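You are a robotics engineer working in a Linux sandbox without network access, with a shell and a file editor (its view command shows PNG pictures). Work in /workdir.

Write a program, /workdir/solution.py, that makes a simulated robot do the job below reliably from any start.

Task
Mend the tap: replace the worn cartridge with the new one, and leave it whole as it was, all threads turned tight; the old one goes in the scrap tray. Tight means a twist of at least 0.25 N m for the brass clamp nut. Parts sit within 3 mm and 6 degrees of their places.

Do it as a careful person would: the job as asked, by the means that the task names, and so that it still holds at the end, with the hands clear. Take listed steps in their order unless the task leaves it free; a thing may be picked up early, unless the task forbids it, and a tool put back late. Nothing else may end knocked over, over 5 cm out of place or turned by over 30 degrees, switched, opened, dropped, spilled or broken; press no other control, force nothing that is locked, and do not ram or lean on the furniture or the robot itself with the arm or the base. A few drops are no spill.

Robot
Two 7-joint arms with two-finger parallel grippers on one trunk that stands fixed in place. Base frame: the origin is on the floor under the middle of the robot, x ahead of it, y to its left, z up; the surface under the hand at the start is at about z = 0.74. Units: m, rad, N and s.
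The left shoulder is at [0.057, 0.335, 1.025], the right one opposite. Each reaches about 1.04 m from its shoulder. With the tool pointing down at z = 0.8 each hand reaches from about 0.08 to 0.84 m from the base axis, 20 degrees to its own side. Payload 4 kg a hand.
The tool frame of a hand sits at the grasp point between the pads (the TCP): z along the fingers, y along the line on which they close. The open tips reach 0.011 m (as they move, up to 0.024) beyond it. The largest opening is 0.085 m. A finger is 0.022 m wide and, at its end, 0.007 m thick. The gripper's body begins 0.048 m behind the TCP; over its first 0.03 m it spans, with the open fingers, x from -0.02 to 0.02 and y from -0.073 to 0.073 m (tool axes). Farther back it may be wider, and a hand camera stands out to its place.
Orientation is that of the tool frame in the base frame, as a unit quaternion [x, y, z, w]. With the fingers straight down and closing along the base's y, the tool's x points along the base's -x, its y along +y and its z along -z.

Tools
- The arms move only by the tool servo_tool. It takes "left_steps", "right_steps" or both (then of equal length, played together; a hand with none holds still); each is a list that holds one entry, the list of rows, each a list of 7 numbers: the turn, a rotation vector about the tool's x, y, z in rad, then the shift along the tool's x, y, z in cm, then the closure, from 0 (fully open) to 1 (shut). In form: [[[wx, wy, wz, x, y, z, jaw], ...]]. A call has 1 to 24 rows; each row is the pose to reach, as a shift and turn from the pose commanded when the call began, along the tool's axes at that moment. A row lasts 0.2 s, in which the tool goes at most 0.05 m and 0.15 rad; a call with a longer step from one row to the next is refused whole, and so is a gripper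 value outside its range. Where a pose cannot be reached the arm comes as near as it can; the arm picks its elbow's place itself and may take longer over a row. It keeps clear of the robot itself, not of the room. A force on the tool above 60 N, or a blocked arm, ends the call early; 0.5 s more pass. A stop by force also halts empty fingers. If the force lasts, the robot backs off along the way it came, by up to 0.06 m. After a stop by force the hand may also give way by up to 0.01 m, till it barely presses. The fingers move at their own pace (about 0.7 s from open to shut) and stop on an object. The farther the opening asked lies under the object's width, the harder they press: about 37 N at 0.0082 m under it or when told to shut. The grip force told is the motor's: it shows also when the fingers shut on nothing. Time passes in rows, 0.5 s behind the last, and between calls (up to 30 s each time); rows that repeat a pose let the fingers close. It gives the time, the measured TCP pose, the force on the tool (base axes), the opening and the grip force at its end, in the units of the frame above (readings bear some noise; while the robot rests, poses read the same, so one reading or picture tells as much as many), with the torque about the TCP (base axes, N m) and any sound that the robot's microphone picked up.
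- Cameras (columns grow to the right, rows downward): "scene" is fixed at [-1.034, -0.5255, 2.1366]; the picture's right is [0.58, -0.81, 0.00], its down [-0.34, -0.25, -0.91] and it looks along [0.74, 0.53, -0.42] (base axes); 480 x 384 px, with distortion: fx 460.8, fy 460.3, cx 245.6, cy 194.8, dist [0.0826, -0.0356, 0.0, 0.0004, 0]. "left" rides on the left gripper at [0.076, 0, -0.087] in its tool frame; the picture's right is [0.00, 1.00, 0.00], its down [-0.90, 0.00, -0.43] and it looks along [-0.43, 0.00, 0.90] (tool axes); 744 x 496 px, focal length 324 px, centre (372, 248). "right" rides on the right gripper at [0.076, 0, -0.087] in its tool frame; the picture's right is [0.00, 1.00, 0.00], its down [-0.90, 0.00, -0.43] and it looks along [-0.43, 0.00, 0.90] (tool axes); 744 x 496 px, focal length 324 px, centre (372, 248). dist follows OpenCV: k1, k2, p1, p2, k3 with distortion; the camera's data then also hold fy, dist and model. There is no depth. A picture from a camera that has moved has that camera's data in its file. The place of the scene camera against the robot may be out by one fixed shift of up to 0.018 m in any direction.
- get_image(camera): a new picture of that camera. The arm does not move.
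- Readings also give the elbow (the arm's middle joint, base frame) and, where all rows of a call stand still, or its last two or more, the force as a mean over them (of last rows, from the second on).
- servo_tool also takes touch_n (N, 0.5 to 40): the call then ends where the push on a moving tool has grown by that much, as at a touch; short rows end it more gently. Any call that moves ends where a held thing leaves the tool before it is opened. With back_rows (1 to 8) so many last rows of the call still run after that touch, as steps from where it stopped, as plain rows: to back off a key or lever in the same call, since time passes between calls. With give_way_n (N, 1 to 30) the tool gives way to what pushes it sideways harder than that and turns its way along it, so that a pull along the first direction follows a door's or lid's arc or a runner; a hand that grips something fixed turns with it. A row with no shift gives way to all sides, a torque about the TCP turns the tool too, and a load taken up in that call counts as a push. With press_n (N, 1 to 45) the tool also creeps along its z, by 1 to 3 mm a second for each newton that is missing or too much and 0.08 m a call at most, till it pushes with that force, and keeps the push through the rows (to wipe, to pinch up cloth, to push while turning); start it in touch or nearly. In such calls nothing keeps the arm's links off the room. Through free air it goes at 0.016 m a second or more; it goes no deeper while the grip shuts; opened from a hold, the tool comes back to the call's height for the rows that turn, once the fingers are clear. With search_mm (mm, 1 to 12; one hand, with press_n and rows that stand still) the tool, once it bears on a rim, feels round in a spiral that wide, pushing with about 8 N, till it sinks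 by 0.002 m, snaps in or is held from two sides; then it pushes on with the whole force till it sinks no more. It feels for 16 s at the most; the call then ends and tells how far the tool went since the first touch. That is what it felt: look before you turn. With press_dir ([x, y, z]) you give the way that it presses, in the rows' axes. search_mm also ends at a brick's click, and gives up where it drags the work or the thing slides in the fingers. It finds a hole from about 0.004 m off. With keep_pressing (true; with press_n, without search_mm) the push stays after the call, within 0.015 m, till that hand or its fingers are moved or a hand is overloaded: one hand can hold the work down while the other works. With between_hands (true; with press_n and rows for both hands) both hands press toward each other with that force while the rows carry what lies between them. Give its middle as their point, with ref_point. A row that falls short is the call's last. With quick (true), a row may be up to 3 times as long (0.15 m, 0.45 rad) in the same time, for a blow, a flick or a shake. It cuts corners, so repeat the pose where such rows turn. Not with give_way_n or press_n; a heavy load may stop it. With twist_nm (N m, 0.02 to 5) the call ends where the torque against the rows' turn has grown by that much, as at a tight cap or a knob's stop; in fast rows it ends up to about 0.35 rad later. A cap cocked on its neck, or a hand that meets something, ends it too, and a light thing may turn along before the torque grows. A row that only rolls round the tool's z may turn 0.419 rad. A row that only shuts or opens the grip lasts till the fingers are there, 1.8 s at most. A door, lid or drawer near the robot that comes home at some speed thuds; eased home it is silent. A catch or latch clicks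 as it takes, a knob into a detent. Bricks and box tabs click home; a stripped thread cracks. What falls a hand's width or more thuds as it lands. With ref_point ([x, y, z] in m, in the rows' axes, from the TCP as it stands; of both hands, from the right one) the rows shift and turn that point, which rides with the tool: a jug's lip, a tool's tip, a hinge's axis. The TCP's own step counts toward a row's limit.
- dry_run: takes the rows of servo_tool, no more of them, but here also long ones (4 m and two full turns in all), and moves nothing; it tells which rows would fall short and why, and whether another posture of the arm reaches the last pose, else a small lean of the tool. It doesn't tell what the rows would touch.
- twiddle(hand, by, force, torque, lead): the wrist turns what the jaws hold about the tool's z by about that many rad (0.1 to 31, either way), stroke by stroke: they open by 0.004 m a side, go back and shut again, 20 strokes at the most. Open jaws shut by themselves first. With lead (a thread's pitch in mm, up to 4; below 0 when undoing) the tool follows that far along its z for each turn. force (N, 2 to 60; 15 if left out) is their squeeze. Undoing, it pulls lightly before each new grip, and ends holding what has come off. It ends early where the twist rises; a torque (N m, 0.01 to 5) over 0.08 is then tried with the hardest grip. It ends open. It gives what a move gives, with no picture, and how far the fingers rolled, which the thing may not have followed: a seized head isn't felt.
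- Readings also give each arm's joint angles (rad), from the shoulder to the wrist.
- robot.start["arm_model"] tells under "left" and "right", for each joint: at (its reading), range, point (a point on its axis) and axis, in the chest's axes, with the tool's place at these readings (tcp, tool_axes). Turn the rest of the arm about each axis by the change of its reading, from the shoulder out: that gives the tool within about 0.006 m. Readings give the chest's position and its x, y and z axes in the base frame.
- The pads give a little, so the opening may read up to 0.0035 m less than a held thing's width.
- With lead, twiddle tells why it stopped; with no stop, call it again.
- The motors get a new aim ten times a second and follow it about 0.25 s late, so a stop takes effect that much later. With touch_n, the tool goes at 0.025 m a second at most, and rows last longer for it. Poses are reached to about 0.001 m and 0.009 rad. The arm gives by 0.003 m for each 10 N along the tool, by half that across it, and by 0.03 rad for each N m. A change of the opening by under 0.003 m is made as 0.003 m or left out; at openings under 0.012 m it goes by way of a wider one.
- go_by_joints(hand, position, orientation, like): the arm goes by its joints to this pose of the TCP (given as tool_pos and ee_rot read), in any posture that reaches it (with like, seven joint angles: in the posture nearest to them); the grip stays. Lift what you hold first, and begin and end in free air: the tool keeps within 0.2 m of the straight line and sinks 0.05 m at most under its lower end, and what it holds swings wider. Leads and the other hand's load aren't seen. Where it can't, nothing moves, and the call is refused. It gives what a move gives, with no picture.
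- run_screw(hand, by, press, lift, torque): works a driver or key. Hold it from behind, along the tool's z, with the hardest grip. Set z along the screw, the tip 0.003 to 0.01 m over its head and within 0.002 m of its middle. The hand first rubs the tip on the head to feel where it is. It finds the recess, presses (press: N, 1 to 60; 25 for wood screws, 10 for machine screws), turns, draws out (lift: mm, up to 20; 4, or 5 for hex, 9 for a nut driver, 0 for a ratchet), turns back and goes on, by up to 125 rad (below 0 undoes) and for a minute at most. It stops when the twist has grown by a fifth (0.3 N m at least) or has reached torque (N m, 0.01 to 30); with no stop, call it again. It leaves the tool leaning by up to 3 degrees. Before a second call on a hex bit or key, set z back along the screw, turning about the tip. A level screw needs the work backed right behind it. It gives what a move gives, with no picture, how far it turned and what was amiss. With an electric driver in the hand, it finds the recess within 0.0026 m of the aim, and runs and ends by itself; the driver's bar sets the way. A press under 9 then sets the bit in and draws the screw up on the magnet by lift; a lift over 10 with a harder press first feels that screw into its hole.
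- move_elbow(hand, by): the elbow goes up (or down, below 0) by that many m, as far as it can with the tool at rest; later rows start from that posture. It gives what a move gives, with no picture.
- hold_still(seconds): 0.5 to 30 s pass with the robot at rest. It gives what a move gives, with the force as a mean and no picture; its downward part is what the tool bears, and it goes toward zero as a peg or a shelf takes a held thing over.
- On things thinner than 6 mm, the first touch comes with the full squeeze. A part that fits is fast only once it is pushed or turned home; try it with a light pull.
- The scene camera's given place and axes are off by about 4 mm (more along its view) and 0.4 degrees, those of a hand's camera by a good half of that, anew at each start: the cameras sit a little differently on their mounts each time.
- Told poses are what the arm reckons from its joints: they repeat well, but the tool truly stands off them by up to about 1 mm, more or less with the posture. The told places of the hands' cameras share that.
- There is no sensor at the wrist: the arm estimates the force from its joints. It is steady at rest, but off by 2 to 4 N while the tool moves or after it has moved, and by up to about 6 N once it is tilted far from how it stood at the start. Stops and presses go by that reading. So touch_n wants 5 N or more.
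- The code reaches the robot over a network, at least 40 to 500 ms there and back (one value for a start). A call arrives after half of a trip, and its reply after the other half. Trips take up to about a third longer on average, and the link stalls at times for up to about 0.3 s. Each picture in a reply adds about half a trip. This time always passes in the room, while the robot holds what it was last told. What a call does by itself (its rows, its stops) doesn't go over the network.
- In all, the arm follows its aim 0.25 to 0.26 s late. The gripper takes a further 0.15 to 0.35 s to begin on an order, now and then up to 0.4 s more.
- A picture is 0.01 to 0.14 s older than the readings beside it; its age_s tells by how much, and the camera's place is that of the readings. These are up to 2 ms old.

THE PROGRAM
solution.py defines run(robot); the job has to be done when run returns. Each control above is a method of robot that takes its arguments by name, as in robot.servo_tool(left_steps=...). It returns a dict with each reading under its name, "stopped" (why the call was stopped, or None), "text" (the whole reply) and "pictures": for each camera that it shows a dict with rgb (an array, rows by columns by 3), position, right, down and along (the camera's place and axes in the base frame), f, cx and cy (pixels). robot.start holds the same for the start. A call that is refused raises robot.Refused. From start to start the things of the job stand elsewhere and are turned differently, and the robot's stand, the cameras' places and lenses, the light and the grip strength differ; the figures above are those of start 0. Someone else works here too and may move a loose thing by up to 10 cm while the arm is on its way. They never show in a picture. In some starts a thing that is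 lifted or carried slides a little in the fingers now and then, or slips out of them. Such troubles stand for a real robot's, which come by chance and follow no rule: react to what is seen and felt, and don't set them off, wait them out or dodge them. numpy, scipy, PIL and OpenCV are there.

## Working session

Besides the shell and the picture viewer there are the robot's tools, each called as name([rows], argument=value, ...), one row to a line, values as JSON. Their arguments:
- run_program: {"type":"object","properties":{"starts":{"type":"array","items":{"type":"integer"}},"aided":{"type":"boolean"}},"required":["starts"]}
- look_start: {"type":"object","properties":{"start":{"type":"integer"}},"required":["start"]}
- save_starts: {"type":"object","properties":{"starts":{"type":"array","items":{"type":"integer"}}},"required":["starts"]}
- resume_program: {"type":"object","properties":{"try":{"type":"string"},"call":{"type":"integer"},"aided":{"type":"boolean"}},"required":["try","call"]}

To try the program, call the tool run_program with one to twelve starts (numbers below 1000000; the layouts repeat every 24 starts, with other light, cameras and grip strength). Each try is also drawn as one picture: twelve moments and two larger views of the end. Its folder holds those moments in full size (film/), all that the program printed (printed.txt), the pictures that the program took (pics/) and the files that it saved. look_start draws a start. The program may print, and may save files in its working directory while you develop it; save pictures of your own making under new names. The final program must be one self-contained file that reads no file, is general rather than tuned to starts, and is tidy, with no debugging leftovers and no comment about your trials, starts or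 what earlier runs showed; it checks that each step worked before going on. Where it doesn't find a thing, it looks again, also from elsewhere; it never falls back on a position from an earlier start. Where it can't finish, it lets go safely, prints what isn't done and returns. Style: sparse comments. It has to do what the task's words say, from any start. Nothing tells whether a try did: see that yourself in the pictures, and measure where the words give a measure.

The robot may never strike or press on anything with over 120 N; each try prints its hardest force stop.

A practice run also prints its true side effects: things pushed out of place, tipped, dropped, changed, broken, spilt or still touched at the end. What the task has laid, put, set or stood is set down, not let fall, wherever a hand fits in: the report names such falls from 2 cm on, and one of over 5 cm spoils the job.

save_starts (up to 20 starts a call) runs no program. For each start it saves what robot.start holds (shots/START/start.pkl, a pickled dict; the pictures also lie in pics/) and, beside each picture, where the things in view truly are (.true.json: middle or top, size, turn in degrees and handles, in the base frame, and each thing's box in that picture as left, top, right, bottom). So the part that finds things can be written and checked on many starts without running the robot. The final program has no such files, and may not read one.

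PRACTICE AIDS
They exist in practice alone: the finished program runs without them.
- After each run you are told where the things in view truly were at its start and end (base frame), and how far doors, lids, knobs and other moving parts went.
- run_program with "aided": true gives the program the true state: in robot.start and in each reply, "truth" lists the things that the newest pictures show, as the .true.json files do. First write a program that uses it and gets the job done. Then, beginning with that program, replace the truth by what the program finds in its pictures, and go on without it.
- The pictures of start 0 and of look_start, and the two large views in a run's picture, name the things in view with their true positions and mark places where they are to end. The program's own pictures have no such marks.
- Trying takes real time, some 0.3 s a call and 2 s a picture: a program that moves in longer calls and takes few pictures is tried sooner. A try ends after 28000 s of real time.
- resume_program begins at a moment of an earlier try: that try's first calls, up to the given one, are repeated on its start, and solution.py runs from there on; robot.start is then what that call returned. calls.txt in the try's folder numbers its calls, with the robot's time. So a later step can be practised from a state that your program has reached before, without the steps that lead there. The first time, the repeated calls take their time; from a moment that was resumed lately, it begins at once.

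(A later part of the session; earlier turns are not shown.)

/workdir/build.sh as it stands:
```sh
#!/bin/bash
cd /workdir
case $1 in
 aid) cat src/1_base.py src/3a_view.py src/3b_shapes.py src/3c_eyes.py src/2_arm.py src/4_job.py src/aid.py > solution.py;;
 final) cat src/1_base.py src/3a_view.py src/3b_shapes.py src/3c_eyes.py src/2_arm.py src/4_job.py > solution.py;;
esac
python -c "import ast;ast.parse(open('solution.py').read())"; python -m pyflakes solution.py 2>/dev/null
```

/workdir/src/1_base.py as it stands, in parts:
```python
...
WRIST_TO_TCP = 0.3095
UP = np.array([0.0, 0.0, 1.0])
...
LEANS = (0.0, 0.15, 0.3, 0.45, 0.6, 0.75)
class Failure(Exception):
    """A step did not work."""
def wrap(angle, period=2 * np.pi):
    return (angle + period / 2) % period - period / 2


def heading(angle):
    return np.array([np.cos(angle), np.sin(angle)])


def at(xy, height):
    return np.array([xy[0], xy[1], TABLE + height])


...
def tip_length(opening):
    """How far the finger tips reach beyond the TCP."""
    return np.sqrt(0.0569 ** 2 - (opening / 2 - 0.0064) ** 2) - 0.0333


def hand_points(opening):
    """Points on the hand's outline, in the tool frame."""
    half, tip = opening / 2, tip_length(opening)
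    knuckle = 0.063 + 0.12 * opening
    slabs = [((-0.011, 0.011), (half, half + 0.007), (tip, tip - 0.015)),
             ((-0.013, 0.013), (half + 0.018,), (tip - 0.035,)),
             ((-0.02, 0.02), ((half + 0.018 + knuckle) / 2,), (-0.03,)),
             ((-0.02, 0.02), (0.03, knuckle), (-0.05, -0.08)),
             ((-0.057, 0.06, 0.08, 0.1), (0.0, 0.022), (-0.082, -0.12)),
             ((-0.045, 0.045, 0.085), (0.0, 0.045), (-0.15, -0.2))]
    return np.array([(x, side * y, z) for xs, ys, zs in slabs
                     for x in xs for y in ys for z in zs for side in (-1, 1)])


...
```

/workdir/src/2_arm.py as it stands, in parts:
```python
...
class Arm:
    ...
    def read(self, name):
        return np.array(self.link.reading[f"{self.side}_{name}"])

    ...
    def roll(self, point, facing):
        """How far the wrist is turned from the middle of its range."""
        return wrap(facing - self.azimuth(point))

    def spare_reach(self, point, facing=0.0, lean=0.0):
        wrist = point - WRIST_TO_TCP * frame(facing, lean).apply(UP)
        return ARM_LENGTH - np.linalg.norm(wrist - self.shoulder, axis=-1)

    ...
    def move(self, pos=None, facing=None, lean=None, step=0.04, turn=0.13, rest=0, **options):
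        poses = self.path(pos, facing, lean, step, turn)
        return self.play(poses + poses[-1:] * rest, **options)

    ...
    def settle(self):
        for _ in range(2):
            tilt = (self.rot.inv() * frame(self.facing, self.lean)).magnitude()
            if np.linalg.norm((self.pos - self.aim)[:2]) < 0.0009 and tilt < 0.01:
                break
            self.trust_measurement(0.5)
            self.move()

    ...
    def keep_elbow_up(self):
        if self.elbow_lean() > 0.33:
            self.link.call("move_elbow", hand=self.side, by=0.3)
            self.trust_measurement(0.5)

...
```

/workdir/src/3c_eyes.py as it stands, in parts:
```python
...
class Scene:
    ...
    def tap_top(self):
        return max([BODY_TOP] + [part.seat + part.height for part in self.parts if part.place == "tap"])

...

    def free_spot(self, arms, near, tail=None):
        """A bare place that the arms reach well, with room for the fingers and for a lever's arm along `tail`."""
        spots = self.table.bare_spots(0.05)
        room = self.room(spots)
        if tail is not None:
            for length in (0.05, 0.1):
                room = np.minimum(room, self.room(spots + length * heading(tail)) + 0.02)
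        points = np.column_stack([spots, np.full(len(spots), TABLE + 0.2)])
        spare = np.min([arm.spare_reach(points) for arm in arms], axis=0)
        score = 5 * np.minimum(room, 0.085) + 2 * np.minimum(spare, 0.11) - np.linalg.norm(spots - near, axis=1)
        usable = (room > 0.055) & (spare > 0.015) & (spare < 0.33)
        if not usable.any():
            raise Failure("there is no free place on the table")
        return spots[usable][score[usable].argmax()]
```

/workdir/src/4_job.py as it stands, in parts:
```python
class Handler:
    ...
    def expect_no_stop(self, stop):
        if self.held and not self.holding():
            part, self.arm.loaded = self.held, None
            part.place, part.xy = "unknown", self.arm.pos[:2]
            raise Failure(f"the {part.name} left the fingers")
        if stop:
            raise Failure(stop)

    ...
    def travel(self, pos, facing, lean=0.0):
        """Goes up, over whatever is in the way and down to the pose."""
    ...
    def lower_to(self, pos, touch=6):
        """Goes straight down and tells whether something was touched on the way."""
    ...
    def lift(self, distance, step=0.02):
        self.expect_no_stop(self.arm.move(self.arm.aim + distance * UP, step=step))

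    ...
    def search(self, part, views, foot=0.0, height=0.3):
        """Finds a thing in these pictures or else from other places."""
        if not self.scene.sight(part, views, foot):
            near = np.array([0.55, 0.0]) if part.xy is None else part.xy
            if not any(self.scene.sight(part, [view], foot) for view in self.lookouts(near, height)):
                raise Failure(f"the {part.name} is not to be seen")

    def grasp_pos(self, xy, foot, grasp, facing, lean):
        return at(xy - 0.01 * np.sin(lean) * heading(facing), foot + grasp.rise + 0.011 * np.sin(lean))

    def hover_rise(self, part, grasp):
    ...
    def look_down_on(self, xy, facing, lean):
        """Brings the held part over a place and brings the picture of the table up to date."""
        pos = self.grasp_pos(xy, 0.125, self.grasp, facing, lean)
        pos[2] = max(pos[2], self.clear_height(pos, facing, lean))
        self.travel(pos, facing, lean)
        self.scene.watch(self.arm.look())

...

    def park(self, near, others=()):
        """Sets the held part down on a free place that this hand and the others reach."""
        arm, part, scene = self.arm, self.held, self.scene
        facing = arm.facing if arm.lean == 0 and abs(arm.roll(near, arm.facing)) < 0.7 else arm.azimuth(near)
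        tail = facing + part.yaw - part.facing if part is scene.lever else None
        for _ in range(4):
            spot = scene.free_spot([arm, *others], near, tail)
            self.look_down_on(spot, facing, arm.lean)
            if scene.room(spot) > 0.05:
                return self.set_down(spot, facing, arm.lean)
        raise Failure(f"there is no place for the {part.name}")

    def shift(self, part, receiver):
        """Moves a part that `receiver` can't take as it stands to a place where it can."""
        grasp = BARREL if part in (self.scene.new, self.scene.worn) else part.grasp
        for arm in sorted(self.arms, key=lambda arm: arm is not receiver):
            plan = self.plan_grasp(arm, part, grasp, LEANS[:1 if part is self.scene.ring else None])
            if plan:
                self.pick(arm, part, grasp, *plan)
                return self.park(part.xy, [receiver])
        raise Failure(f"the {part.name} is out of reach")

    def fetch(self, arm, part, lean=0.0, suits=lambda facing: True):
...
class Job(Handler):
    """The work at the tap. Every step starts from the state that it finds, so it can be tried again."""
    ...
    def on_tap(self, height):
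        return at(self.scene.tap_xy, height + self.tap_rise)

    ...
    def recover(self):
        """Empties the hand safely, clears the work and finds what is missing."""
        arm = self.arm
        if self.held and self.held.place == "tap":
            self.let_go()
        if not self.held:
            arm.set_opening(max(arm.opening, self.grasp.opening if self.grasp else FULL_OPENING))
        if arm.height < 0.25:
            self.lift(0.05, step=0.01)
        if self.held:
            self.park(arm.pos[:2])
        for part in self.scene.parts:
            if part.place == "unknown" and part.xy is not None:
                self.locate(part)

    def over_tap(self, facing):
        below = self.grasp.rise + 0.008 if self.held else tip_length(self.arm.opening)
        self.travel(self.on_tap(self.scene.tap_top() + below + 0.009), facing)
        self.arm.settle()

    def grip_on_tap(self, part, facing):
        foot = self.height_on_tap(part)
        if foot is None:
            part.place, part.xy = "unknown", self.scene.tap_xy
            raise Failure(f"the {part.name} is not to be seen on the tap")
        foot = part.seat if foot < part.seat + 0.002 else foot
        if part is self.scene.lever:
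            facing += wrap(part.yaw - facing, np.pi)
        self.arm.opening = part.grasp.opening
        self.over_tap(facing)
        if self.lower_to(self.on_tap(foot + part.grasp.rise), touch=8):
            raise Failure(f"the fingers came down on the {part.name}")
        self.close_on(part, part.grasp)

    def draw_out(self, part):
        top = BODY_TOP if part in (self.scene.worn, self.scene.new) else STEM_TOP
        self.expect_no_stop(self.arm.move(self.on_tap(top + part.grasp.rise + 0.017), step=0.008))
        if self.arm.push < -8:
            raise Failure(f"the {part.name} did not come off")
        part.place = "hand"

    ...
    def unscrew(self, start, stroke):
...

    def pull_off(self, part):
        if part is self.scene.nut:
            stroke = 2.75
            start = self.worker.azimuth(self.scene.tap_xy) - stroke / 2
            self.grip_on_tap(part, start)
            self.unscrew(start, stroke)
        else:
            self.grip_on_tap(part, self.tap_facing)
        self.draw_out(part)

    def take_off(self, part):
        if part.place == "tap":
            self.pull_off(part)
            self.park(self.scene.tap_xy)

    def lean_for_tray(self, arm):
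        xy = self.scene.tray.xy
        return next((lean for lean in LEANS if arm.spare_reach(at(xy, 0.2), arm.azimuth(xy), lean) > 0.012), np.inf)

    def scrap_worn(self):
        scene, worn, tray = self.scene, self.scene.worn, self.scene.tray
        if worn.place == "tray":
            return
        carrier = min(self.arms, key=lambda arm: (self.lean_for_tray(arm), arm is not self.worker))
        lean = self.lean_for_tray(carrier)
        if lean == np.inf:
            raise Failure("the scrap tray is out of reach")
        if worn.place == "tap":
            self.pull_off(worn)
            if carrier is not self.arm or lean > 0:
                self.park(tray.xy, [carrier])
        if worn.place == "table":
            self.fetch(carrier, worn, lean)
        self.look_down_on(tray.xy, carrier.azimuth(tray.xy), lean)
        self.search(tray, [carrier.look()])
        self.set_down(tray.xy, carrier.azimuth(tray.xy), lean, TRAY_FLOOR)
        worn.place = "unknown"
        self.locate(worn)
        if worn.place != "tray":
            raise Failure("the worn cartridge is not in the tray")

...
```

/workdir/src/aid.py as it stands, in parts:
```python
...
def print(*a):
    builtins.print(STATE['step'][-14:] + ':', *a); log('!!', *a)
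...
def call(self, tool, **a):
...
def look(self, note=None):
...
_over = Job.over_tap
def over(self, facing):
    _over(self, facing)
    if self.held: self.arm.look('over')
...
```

run_program(starts=[3,8], aided=true)

```text
start 3: the program ran to its end; ended at 137 s after 73 calls; force stops 0; side effects: none; picture: runs/032_start3/film.png
truly, at the start (base frame, m): new cartridge middle [0.608, 0.054, 0.777], turned -75.0 degrees; chrome shroud middle [0.695, 0.15, 0.87], turned -90.0 degrees; tap lever middle [0.656, 0.15, 0.908], turned -90.0 degrees; hot and cold button middle [0.695, 0.15, 0.92], turned -90.0 degrees; scrap tray top [0.494, 0.024, 0.744], turned 114.0 degrees; scrap tray middle [0.494, 0.024, 0.754], turned 114.0 degrees
truly, at the end (base frame, m): new cartridge middle [0.608, 0.054, 0.777], turned -75.0 degrees; chrome shroud middle [0.695, 0.15, 0.87], turned -90.0 degrees; tap lever middle [0.656, 0.15, 0.908], turned -90.0 degrees; hot and cold button middle [0.695, 0.15, 0.92], turned -90.0 degrees; scrap tray top [0.494, 0.024, 0.744], turned 114.0 degrees
 off the lever: retry: stopped in row 5 (left hand): the arm was blocked; the commanded pose is now the measured one
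 off the lever: retry: stopped in row 5 (left hand): the arm was blocked; the commanded pose is now the measured one
 off the lever: retry: stopped in row 5 (left hand): the arm was blocked; the commanded pose is now the measured one
 off the lever: retry: stopped in row 5 (left hand): the arm was blocked; the commanded pose is now the measured one
 off the lever: retry: stopped in row 5 (left hand): the arm was blocked; the commanded pose is now the measured one
 off the lever: retry: stopped in row 5 (left hand): the arm was blocked; the commanded pose is now the measured one
 off the lever: Could not take off the lever: stopped in row 5 (left hand): the arm was blocked; the commanded pose is now the measured one.
 off the lever: Not done: take off the lever; feel the tap's height; take off the shroud; unscrew the nut; take off the ring; put the worn cartridge in the tray; fit the new cartridge; fit the ring; screw on the nut and tighten it; fit the shroud; fit the lever; withdraw the hand.
 off the lever: retry: the lever left the fingers

start 8: the program ran to its end; ended at 150 s after 75 calls; force stops 0; side effects: none; picture: runs/032_start8/film.png
truly, at the start (base frame, m): new cartridge middle [0.724, -0.058, 0.777], turned 179.0 degrees; chrome shroud middle [0.695, 0.1, 0.87], turned -90.0 degrees; tap lever middle [0.656, 0.1, 0.908], turned -90.0 degrees; hot and cold button middle [0.695, 0.1, 0.92], turned -90.0 degrees; scrap tray top [0.859, -0.137, 0.744], turned -125.0 degrees
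truly, at the end (base frame, m): new cartridge middle [0.724, -0.058, 0.777], turned 179.0 degrees; chrome shroud middle [0.695, 0.1, 0.87], turned -90.0 degrees; tap lever middle [0.656, 0.1, 0.908], turned -90.0 degrees; hot and cold button middle [0.695, 0.1, 0.92], turned -90.0 degrees; scrap tray top [0.859, -0.137, 0.744], turned -125.0 degrees
 off the lever: retry: stopped in row 5 (left hand): the arm was blocked; the commanded pose is now the measured one
 off the lever: retry: stopped in row 5 (left hand): the arm was blocked; the commanded pose is now the measured one
 off the lever: retry: stopped in row 5 (left hand): the arm was blocked; the commanded pose is now the measured one
 off the lever: retry: stopped in row 5 (left hand): the arm was blocked; the commanded pose is now the measured one
 off the lever: retry: stopped in row 5 (left hand): the arm was blocked; the commanded pose is now the measured one
 off the lever: retry: stopped in row 5 (left hand): the arm was blocked; the commanded pose is now the measured one
 off the lever: Could not take off the lever: stopped in row 5 (left hand): the arm was blocked; the commanded pose is now the measured one.
 off the lever: Not done: take off the lever; feel the tap's height; take off the shroud; unscrew the nut; take off the ring; put the worn cartridge in the tray; fit the new cartridge; fit the ring; screw on the nut and tighten it; fit the shroud; fit the lever; withdraw the hand.
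 off the lever: retry: the lever left the fingers
```

```bash
cd /workdir && head -50 runs/032_start3/log.txt | cut -c1-170; awk '/== take off the lever/,/== feel/' runs/029_start6/log.txt | cut -c1-170 | head
```

```text
== find the tap, the tray and the new cartridge
1 go/survey l 394.1 236.7 1199.8 f-3.142 F 1 2 -1 T0.01 w85.0 g0 e0.5  
10 go/survey/unwind l 550.2 199.9 1200.0 f-0.003 F 0 -0 2 T0.02 w85.0 g0 e0.0  
   pic p00 survey 
11 go/survey r 445.4 -114.3 1200.2 f3.140 F -2 -0 0 T0.02 w85.0 g0 e0.2  
20 go/survey/unwind r 550.0 -200.3 1200.7 f0.000 F 1 -0 -1 T0.01 w85.0 g0 e0.0  
   pic p01 survey 
   sight lever True s0.63 [692. 150.]  |d cold b 695 150 z914 y-90 t0
25 o/survey/withdraw/travel r 379.7 -419.7 1159.3 f0.002 F -2 -3 -0 T-0.09 w85.0 g0 e0.0  
   sight scrap tray True s0.56 [494.  25.]  |scrap tr 494 24 z740 y114 t0
   sight new cartridge True s0.56 [605.  57.]  |new cart 608 54 z740 y-75 t0
== measure the tap
33 e_tap/look_at_tap/travel l 692.5 148.8 956.1 f-1.775 F 1 1 1 T0.02 w85.0 g0 e0.1  
   pic p02 look_at_tap 
   fit lever [694.3 151.1] 270.6 s0.56 |d cold b 695 150 z914 y-90 t0
38 e_tap/look_at_tap/travel l 693.4 150.2 955.0 f0.537 F 0 0 0 T0.02 w85.0 g0 e0.2  
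40 e_tap/look_at_tap/travel l 694.0 150.7 953.8 f1.233 F -1 2 0 T0.15 w85.0 g0 e0.3  
   pic p03 look_at_tap 
   fit lever [693.7 149.3] 268.0 s0.54 |d cold b 695 150 z914 y-90 t0
43 e_tap/look_at_tap/travel l 693.6 149.5 955.3 f-0.036 F 1 2 0 T0.18 w85.0 g0 e0.1  
   pic p04 look_at_tap 
   fit lever [693.3 150.6] 270.3 s0.52 |d cold b 695 150 z914 y-90 t0
   tap [694.1 150.3] 270.3331608526569 [-0.9 -0.2  0. ]
== take off the lever
44 n_tap/look_at_tap/travel l 694.2 149.9 954.9 f0.008 F 0 0 1 T0.15 w85.0 g0 e0.1  
   pic p05 look_at_tap 
   height lever -0.5 s0.52 630.2 |tap leve 656 150 z890 y-90 t0
46 tap/over/over_tap/travel l 694.2 149.9 951.8 f0.006 F -0 -0 1 T0.18 w64.4 g0 e0.1  
48 off/grip_on_tap/lower_to l 694.0 150.2 915.5 f0.006 F 1 0 -0 T0.03 w64.4 g0 e0.1  
49 tap/close_on/set_opening l 694.1 149.7 916.2 f0.006 F 1 -0 1 T0.01 w44.1 g43 e0.1  
51 ke_off/pull_off/draw_out l 694.4 149.7 916.3 f0.006 F -1 0 -1 T-0.01 w44.1 g43 e0.1 the arm was blocked; the comma stops so far: 1 |tap leve 656 150 z890 y-90 t0
!! retry: stopped in row 5 (left hand): the arm was blocked; the commanded pose is now the measured one
53 cover/let_go/set_opening l 693.5 149.8 917.1 f0.006 F 2 2 0 T0.01 w64.0 g0 e0.1  stops so far: 1 
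54 recover/lift l 693.4 150.1 967.0 f0.008 F 0 2 1 T0.07 w64.0 g0 e0.1  stops so far: 1 
== take off the lever
56 n_tap/look_at_tap/travel l 693.2 150.7 955.6 f0.008 F 1 0 1 T0.05 w84.6 g0 e0.1  stops so far: 1 
   pic p06 look_at_tap 
   height lever -0.5 s0.51 630.2 |tap leve 656 150 z890 y-90 t0
58 tap/over/over_tap/travel l 693.8 150.3 951.8 f0.008 F 0 1 0 T0.06 w64.0 g0 e0.1  stops so far: 1 
60 off/grip_on_tap/lower_to l 693.6 150.0 915.6 f-0.004 F 0 1 1 T0.05 w64.0 g0 e0.1  stops so far: 1 
61 tap/close_on/set_opening l 693.6 149.7 917.0 f-0.004 F 0 -0 2 T0.04 w44.1 g43 e0.1  stops so far: 1 
63 ke_off/pull_off/draw_out l 693.9 149.7 917.1 f-0.002 F -1 -1 0 T-0.02 w44.1 g43 e0.1 the arm was blocked; the comma stops so far: 2 |tap leve 656 150 z890 y-90 t0
!! retry: stopped in row 5 (left hand): the arm was blocked; the commanded pose is now the measured one
65 cover/let_go/set_opening l 692.9 150.3 917.4 f-0.002 F 1 1 -0 T-0.07 w64.0 g0 e0.1  stops so far: 2 
67 recover/lift l 693.3 149.6 967.8 f-0.002 F 0 -0 1 T-0.01 w64.0 g0 e0.1  stops so far: 2 
== take off the lever
68 n_tap/look_at_tap/travel l 693.6 150.5 955.6 f0.006 F 1 0 0 T-0.05 w84.6 g0 e0.1  stops so far: 2 
   pic p07 look_at_tap 
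   height lever -0.5 s0.52 630.2 |tap leve 656 150 z890 y-90 t0
70 tap/over/over_tap/travel l 693.7 150.9 951.4 f0.006 F 1 1 2 T-0.07 w64.0 g0 e0.1  stops so far: 2 
== take off the lever
39 tap/over/over_tap/travel l 644.6 250.3 951.5 f0.002 F -0 2 0 T-0.05 w64.4 g0 e0.1  
   pic p05 over over
42 off/grip_on_tap/lower_to l 644.1 250.2 915.6 f0.002 F 1 1 -0 T-0.22 w64.4 g0 e0.1  
43 ose/close_on/set_opening l 644.8 250.2 916.1 f0.002 F 1 2 -0 T-0.23 w43.9 g50 e0.1  
   pic p06 close gripped
45 take_off/draw_out l 645.0 249.5 942.3 f0.000 F 0 1 -1 T-0.17 w43.9 g50 e0.1  heard: pop | lever 606 249 z916 y-90 t0
48 off/park/set_down/travel l 639.4 399.2 783.6 f-0.000 F 1 1 0 T-0.16 w43.9 g50 e0.1  | lever 600 399 z758 y-90 t0
50 park/set_down/lower_to l 640.1 399.5 766.1 f0.002 F 0 1 2 T-0.08 w43.9 g51 e0.1 TOUCH | lever 601 399 z740 y-90 t0
52 ark/set_down/set_opening l 640.1 399.5 766.1 f0.002 F 1 1 1 T-0.09 w64.0 g0 e0.1  
```

```bash
cd /workdir && sed -n 14,24p runs/032_start3/calls.txt; cat > solution.py <<'EOF'
import numpy as np
def run(robot):
    def show(r, tag=''):
        ex = [l for l in r['text'].split('\n') if not l.startswith(('left', 'right', 'clock', 'chest'))]
        print(tag, r['clock'], r['left_tool_pos'], r['left_wrist_force'], r['left_width'], r['left_grasp_force'], ex)
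    jaw = 1 - 0.030/0.085
    show(robot.start)
    for k in range(12):
        r = robot.servo_tool(left_steps=[[[0,0,0,0,0,-0.2,jaw]] + [[0,0,0,0,0,-0.4,jaw]]*3]); show(r, k)
        if r['stopped'] or 'pop' in r['text']: break
EOF
```

```text
14 42.7 s get_image
15 43.6 s servo_tool
16 43.7 s get_image
17 45.7 s servo_tool
18 47.7 s servo_tool
19 49.1 s servo_tool
20 51.2 s servo_tool
21 52.6 s servo_tool
22 54.4 s servo_tool
23 55.7 s servo_tool
24 55.8 s get_image
```

resume_program(try="032_start3", call=19)

```text
start 3: the program ran to its end; ended at 61 s after 8 calls; force stops 0; side effects: tp lever is still touched; picture: runs/033_start3/film.png
truly, at the start (base frame, m): new cartridge middle [0.608, 0.054, 0.777], turned -75.0 degrees; chrome shroud middle [0.695, 0.15, 0.87], turned -90.0 degrees; tap lever middle [0.656, 0.15, 0.908], turned -90.0 degrees; hot and cold button middle [0.695, 0.15, 0.92], turned -90.0 degrees; scrap tray top [0.494, 0.024, 0.744], turned 114.0 degrees; scrap tray middle [0.494, 0.024, 0.754], turned 114.0 degrees
truly, at the end (base frame, m): new cartridge middle [0.608, 0.054, 0.777], turned -75.0 degrees; chrome shroud middle [0.695, 0.15, 0.87], turned -90.0 degrees; tap lever middle [0.656, 0.15, 0.908], turned -90.0 degrees; hot and cold button middle [0.695, 0.15, 0.92], turned -90.0 degrees; scrap tray top [0.494, 0.024, 0.744], turned 114.0 degrees; tap leaflet middle [0.881, 0.358, 0.873], turned -76.0 degrees; scrap tray middle [0.494, 0.024, 0.754], turned 114.0 degrees
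 49.1 [0.694, 0.1497, 0.9164] [0.6, -0.3, 0.6] 0.0441 42.8 []
0 50.5 [0.694, 0.1497, 0.9164] [0.7, 0.0, -9.3] 0.0441 42.6 []
1 52.0 [0.6941, 0.1498, 0.9164] [0.4, 0.0, -14.7] 0.0441 42.8 []
2 53.4 [0.6941, 0.1497, 0.9164] [2.4, -0.7, -15.2] 0.0441 43.4 []
3 54.8 [0.6942, 0.1497, 0.9164] [3.6, -1.1, -15.4] 0.0441 42.6 []
4 56.2 [0.6942, 0.1497, 0.9165] [5.0, -1.5, -15.7] 0.0441 42.5 []
5 57.6 [0.6943, 0.1497, 0.9165] [6.5, -2.0, -15.8] 0.0441 42.9 []
6 59.0 [0.6943, 0.1497, 0.9165] [7.4, -2.3, -15.9] 0.0441 43.0 []
7 60.9 [0.6944, 0.1497, 0.9165] [-1.1, 0.0, 0.0] 0.0441 43.2 ['stops so far: 1', 'stopped in row 4 (left hand): the arm was blocked; the commanded pose is now the measured one']
```

```bash
cd /workdir && cat > solution.py <<'EOF'
import numpy as np
def run(robot):
    def show(r, tag=''):
        ex = [l for l in r['text'].split('\n') if not l.startswith(('left', 'right', 'clock', 'chest'))]
        print(tag, r['clock'], r['left_tool_pos'], r['left_wrist_force'], r['left_width'], r['left_grasp_force'], ex)
    jaw = 1 - 0.030/0.085
    show(robot.start); print(robot.start['left_joint angles'], robot.start['left_elbow'])
    r = robot.move_elbow(hand='left', by=-0.07); show(r); print(r['left_joint angles'], r['left_elbow'])
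    for k in range(12):
        r = robot.servo_tool(left_steps=[[[0,0,0,0,0,-0.15,jaw]] + [[0,0,0,0,0,-0.3,jaw]]*3]); show(r, k)
        if r['stopped'] or 'pop' in r['text']: break
    print(r['left_joint angles'], r['left_elbow'])
EOF
```

```text
(no output)
```

resume_program(try="032_start3", call=19)

```text
start 3: the program ran to its end; ended at 68 s after 12 calls; force stops 0; side effects: tp lever is still touched; picture: runs/034_start3/film.png
truly, at the start (base frame, m): new cartridge middle [0.608, 0.054, 0.777], turned -75.0 degrees; chrome shroud middle [0.695, 0.15, 0.87], turned -90.0 degrees; tap lever middle [0.656, 0.15, 0.908], turned -90.0 degrees; hot and cold button middle [0.695, 0.15, 0.92], turned -90.0 degrees; scrap tray top [0.494, 0.024, 0.744], turned 114.0 degrees; scrap tray middle [0.494, 0.024, 0.754], turned 114.0 degrees
truly, at the end (base frame, m): new cartridge middle [0.608, 0.054, 0.777], turned -75.0 degrees; chrome shroud middle [0.695, 0.15, 0.87], turned -90.0 degrees; tap lever middle [0.656, 0.15, 0.908], turned -90.0 degrees; hot and cold button middle [0.695, 0.15, 0.92], turned -90.0 degrees; scrap tray top [0.494, 0.024, 0.744], turned 114.0 degrees; tap leaflet middle [0.881, 0.358, 0.873], turned -76.0 degrees; scrap tray middle [0.494, 0.024, 0.754], turned 114.0 degrees
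 49.1 [0.694, 0.1497, 0.9164] [0.6, -0.3, 0.6] 0.0441 42.8 []
[0.351, 0.969, 0.244, 0.73, -0.204, 1.457, -0.194] [0.388, 0.216, 1.262]
 51.9 [0.694, 0.1498, 0.9164] [0.4, -0.4, 0.7] 0.0441 43.0 []
[0.606, 1.145, 1.276, 0.752, -1.073, 1.691, 0.106] [0.3831, 0.119, 1.1929]
0 53.3 [0.694, 0.1498, 0.9164] [0.1, 0.4, -7.2] 0.0441 42.7 []
1 54.7 [0.6941, 0.1498, 0.9164] [-0.6, 0.4, -13.4] 0.0441 43.2 []
2 56.1 [0.6941, 0.1498, 0.9164] [0.0, -0.3, -15.9] 0.0441 43.0 []
3 57.5 [0.6941, 0.1498, 0.9164] [1.6, -1.5, -16.4] 0.0441 43.2 []
4 59.0 [0.6941, 0.1498, 0.9164] [2.9, -2.0, -16.6] 0.0441 42.9 []
5 60.4 [0.6942, 0.1498, 0.9164] [4.0, -2.6, -16.7] 0.0441 43.0 []
6 61.8 [0.6942, 0.1498, 0.9164] [5.4, -3.2, -17.0] 0.0441 43.3 []
7 63.2 [0.6943, 0.1497, 0.9165] [6.8, -3.7, -17.2] 0.0441 42.2 []
8 64.6 [0.6943, 0.1497, 0.9165] [7.5, -4.0, -17.9] 0.0441 42.8 []
9 66.0 [0.6944, 0.1497, 0.9165] [7.9, -4.2, -17.6] 0.0441 42.3 []
10 67.9 [0.6944, 0.1497, 0.9165] [-1.3, -1.1, 0.1] 0.0441 42.9 ['stops so far: 1', 'stopped in row 4 (left hand): the arm was blocked; the commanded pose is now the measured one']
[0.574, 1.15, 1.239, 0.688, -1.049, 1.723, 0.07] [0.39, 0.1279, 1.1907]
```

```bash
cd /workdir
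python - <<'EOF'
s=open('src/4_job.py').read()
def rep(a,b,n=1):
    global s
    assert s.count(a)>=1,a
    s=s.replace(a,b) if n==0 else s.replace(a,b,n)
rep('''        return at(xy - 0.01 * np.sin(lean) * heading(facing), foot + grasp.rise + 0.011 * np.sin(lean))
''','''        """Where the TCP goes; leaning pads keep their lowest corner as high as upright ones."""
        rise = grasp.rise + 0.011 * np.sin(lean) - tip_length(grasp.width) * (1 - np.cos(lean))
        return at(xy - 0.01 * np.sin(lean) * heading(facing), foot + rise)
''')
rep('''        facing = arm.facing if arm.lean == 0 and abs(arm.roll(near, arm.facing)) < 0.7 else arm.azimuth(near)
''','''        facing = arm.azimuth(near)
''')
rep('''            spot = scene.free_spot([arm, *others], near, tail)
''','''            spot = scene.free_spot([(arm, facing, arm.lean), (receiver, 0.0, 0.0)], near, tail)
''')
rep('''    def park(self, near, others=()):
        """Sets the held part down on a free place that this hand and the others reach."""''','''    def park(self, near, receiver):
        """Sets the held part down on a free place from which `receiver` can take it."""''')
rep("self.park(part.xy, [receiver])","self.park(part.xy, receiver)")
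rep("self.park(arm.pos[:2])","self.park(arm.pos[:2], arm)")
rep("self.park(self.scene.tap_xy)","self.park(self.scene.tap_xy, self.worker)")
rep('''    def over_tap(self, facing):
        below = self.grasp.rise + 0.008 if self.held else tip_length(self.arm.opening)
        self.travel(self.on_tap(self.scene.tap_top() + below + 0.009), facing)
        self.arm.settle()

    def grip_on_tap(self, part, facing):''','''    def over_tap(self, facing, lean=0.0):
        below = self.grasp.rise + 0.008 if self.held else tip_length(self.arm.opening)
        pos = self.on_tap(self.scene.tap_top() + below + 0.009)
        self.travel(pos - np.append(0.01 * np.sin(lean) * heading(facing), 0), facing, lean)
        self.arm.settle()

    def grip_on_tap(self, part, facing, lean=0.0):''')
rep('''            facing += wrap(part.yaw - facing, np.pi)
        self.arm.opening = part.grasp.opening
        self.over_tap(facing)
        if self.lower_to(self.on_tap(foot + part.grasp.rise), touch=8):''','''            askew = wrap(part.yaw - facing, np.pi)
            facing += askew - np.clip(askew, -0.3, 0.3)
        self.arm.opening = part.grasp.opening
        self.over_tap(facing, lean)
        if self.lower_to(self.grasp_pos(self.scene.tap_xy, foot + self.tap_rise, part.grasp, facing, lean), touch=8):''')
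rep('''        self.expect_no_stop(self.arm.move(self.on_tap(top + part.grasp.rise + 0.017), step=0.008))
''','''        self.lift(top + part.grasp.rise + 0.02 - self.arm.height, step=0.008)
''')
rep('''            self.unscrew(start, stroke)
        else:
            self.grip_on_tap(part, self.tap_facing)
        self.draw_out(part)
''','''            self.unscrew(start, stroke)
        elif part is self.scene.ring:
            self.grip_on_tap(part, self.tap_facing)
        else:
            # Far out the shoulder has little pull to spare; a leaning hand and a low elbow relieve it.
            reach = np.linalg.norm(self.scene.tap_xy - arm.shoulder[:2])
            self.grip_on_tap(part, azimuth, np.arcsin(np.clip((reach - 0.45) / WRIST_TO_TCP, 0, 0.68)))
            self.link.call("move_elbow", hand=arm.side, by=1.23 - arm.read("elbow")[2])
        self.draw_out(part)
        arm.keep_elbow_up()
''')
rep('''    def pull_off(self, part):
        if part is self.scene.nut:
            stroke = 2.75
            start = self.worker.azimuth(self.scene.tap_xy) - stroke / 2
''','''    def pull_off(self, part):
        arm = self.worker
        azimuth = arm.azimuth(self.scene.tap_xy)
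        if part is self.scene.nut:
            stroke = 2.75
            start = azimuth - stroke / 2
''')
a=s.index('    def lean_for_tray'); b=s.index('        self.search(tray, [carrier.look()])')
s=s[:a]+'''    def reaches_tray(self, arm, lean):
        xy = self.scene.tray.xy
        return arm.spare_reach(at(xy, 0.2), arm.azimuth(xy), lean) > 0.015

    def scrap_worn(self):
        scene, worn, tray = self.scene, self.scene.worn, self.scene.tray
        if worn.place == "tray":
            return
        ways = [(arm, lean) for lean in LEANS for arm in self.arms if self.reaches_tray(arm, lean)]
        if not ways:
            raise Failure("the scrap tray is out of reach")
        if worn.place == "tap":
            self.pull_off(worn)
            if not self.reaches_tray(self.arm, self.arm.lean):
                self.park(tray.xy, ways[0][0])
        if worn.place == "table":
            self.fetch(ways[0][0], worn, ways[0][1])
        carrier, lean = self.arm, self.arm.lean
        self.look_down_on(tray.xy, carrier.azimuth(tray.xy), lean)
'''+s[b:]
open('src/4_job.py','w').write(s)
s=open('src/3c_eyes.py').read()
rep('''    def free_spot(self, arms, near, tail=None):
        """A bare place that the arms reach well, with room for the fingers and for a lever's arm along `tail`."""''','''    def free_spot(self, holds, near, tail=None):
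        """A bare place in easy reach for each (arm, facing, lean), with room for a lever's arm along `tail`."""''')
rep('''        spare = np.min([arm.spare_reach(points) for arm in arms], axis=0)
''','''        spares = np.array([arm.spare_reach(points, facing, lean) for arm, facing, lean in holds])
        spare = spares.min(axis=0)
''')
rep("(spare < 0.33)","(spares.max(axis=0) < 0.36)")
open('src/3c_eyes.py','w').write(s)
s=open('src/1_base.py').read()
rep("((-0.045, 0.045, 0.085), (0.0, 0.045), (-0.15, -0.2))]","((-0.045, 0.045, 0.085), (0.0, 0.045), (-0.15, -0.2)),\n             ((-0.05, 0.05), (0.05,), (-0.25, -0.31))]")
open('src/1_base.py','w').write(s)
s=open('src/aid.py').read()
rep('''def over(self, facing):
    _over(self, facing)''','''def over(self, *a):
    _over(self, *a)''')
s+='''
_draw = Job.draw_out
def draw(self, part):
    if part.name in ('lever', 'shroud', 'worn cartridge'):
        self.arm.sounds = ''; z = self.arm.pos[2]; F = 0
        for k in range(14):
            self.expect_no_stop(self.arm.move(self.arm.aim + 0.002 * UP, rest=2))
            if 'pop' in self.arm.sounds or self.arm.pos[2] > z + 0.004: break
            F = self.arm.push
        print(part.name, 'pull', F, 'lean', round(self.arm.lean, 2), 'grip', self.arm.read('grasp_force'))
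    _draw(self, part)
Job.draw_out = draw
'''
open('src/aid.py','w').write(s)
EOF
./build.sh aid
```

```text
(no output)
```

run_program(starts=[3,8], aided=true)

```text
start 3: the program ran to its end; ended at 590 s after 326 calls; force stops 0; side effects: none; picture: runs/035_start3/film.png
truly, at the start (base frame, m): new cartridge middle [0.608, 0.054, 0.777], turned -75.0 degrees; chrome shroud middle [0.695, 0.15, 0.87], turned -90.0 degrees; tap lever middle [0.656, 0.15, 0.908], turned -90.0 degrees; hot and cold button middle [0.695, 0.15, 0.92], turned -90.0 degrees; scrap tray top [0.494, 0.024, 0.744], turned 114.0 degrees; scrap tray middle [0.494, 0.024, 0.754], turned 114.0 degrees
truly, at the end (base frame, m): chrome shroud middle [0.695, 0.15, 0.87], turned -99.0 degrees; tap lever middle [0.656, 0.149, 0.908], turned -89.0 degrees; hot and cold button middle [0.695, 0.15, 0.92], turned -89.0 degrees; worn cartridge middle [0.494, 0.024, 0.781], turned -109.0 degrees; scrap tray top [0.494, 0.024, 0.744], turned 114.0 degrees
 off the lever: lever pull -20.0 lean 0.72 grip 42.8
off the shroud: shroud pull -12.3 lean 0.72 grip 43.2
ge in the tray: worn cartridge pull -7.0 lean 0.72 grip 42.3
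 new cartridge: retry: the new cartridge is turned otherwise than it seemed
and tighten it: twist 0.8933333333333334
hdraw the hand: The cartridge is replaced and the tap is whole.

start 8: the program ran to its end; ended at 488 s after 251 calls; force stops 0; side effects: none; picture: runs/035_start8/film.png
truly, at the start (base frame, m): new cartridge middle [0.724, -0.058, 0.777], turned 179.0 degrees; chrome shroud middle [0.695, 0.1, 0.87], turned -90.0 degrees; tap lever middle [0.656, 0.1, 0.908], turned -90.0 degrees; hot and cold button middle [0.695, 0.1, 0.92], turned -90.0 degrees; scrap tray top [0.859, -0.137, 0.744], turned -125.0 degrees
truly, at the end (base frame, m): new cartridge middle [0.695, 0.099, 0.871], turned -90.0 degrees; red thrust ring middle [0.694, 0.099, 0.873], turned -108.0 degrees; brass clamp nut middle [0.695, 0.1, 0.875], turned -160.0 degrees; chrome shroud middle [0.542, 0.016, 0.76], turned -90.0 degrees; tap lever middle [0.582, 0.243, 0.758], turned -94.0 degrees; hot and cold button middle [0.621, 0.241, 0.77], turned -94.0 degrees; worn cartridge middle [0.858, -0.135, 0.781], turned -103.0 degrees; scrap tray top [0.859, -0.137, 0.744], turned -125.0 degrees
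 off the lever: lever pull -22.1 lean 0.75 grip 48.7
off the shroud: shroud pull -15.1 lean 0.75 grip 48.5
ge in the tray: worn cartridge pull -8.9 lean 0.75 grip 48.9
 new cartridge: retry: out of reach
 new cartridge: retry: out of reach
and tighten it: retry: out of reach
and tighten it: retry: out of reach
and tighten it: retry: out of reach
and tighten it: retry: out of reach
and tighten it: retry: out of reach
and tighten it: retry: out of reach
and tighten it: Could not screw on the nut and tighten it: out of reach.
and tighten it: Not done: screw on the nut and tighten it; fit the shroud; fit the lever; withdraw the hand.
```

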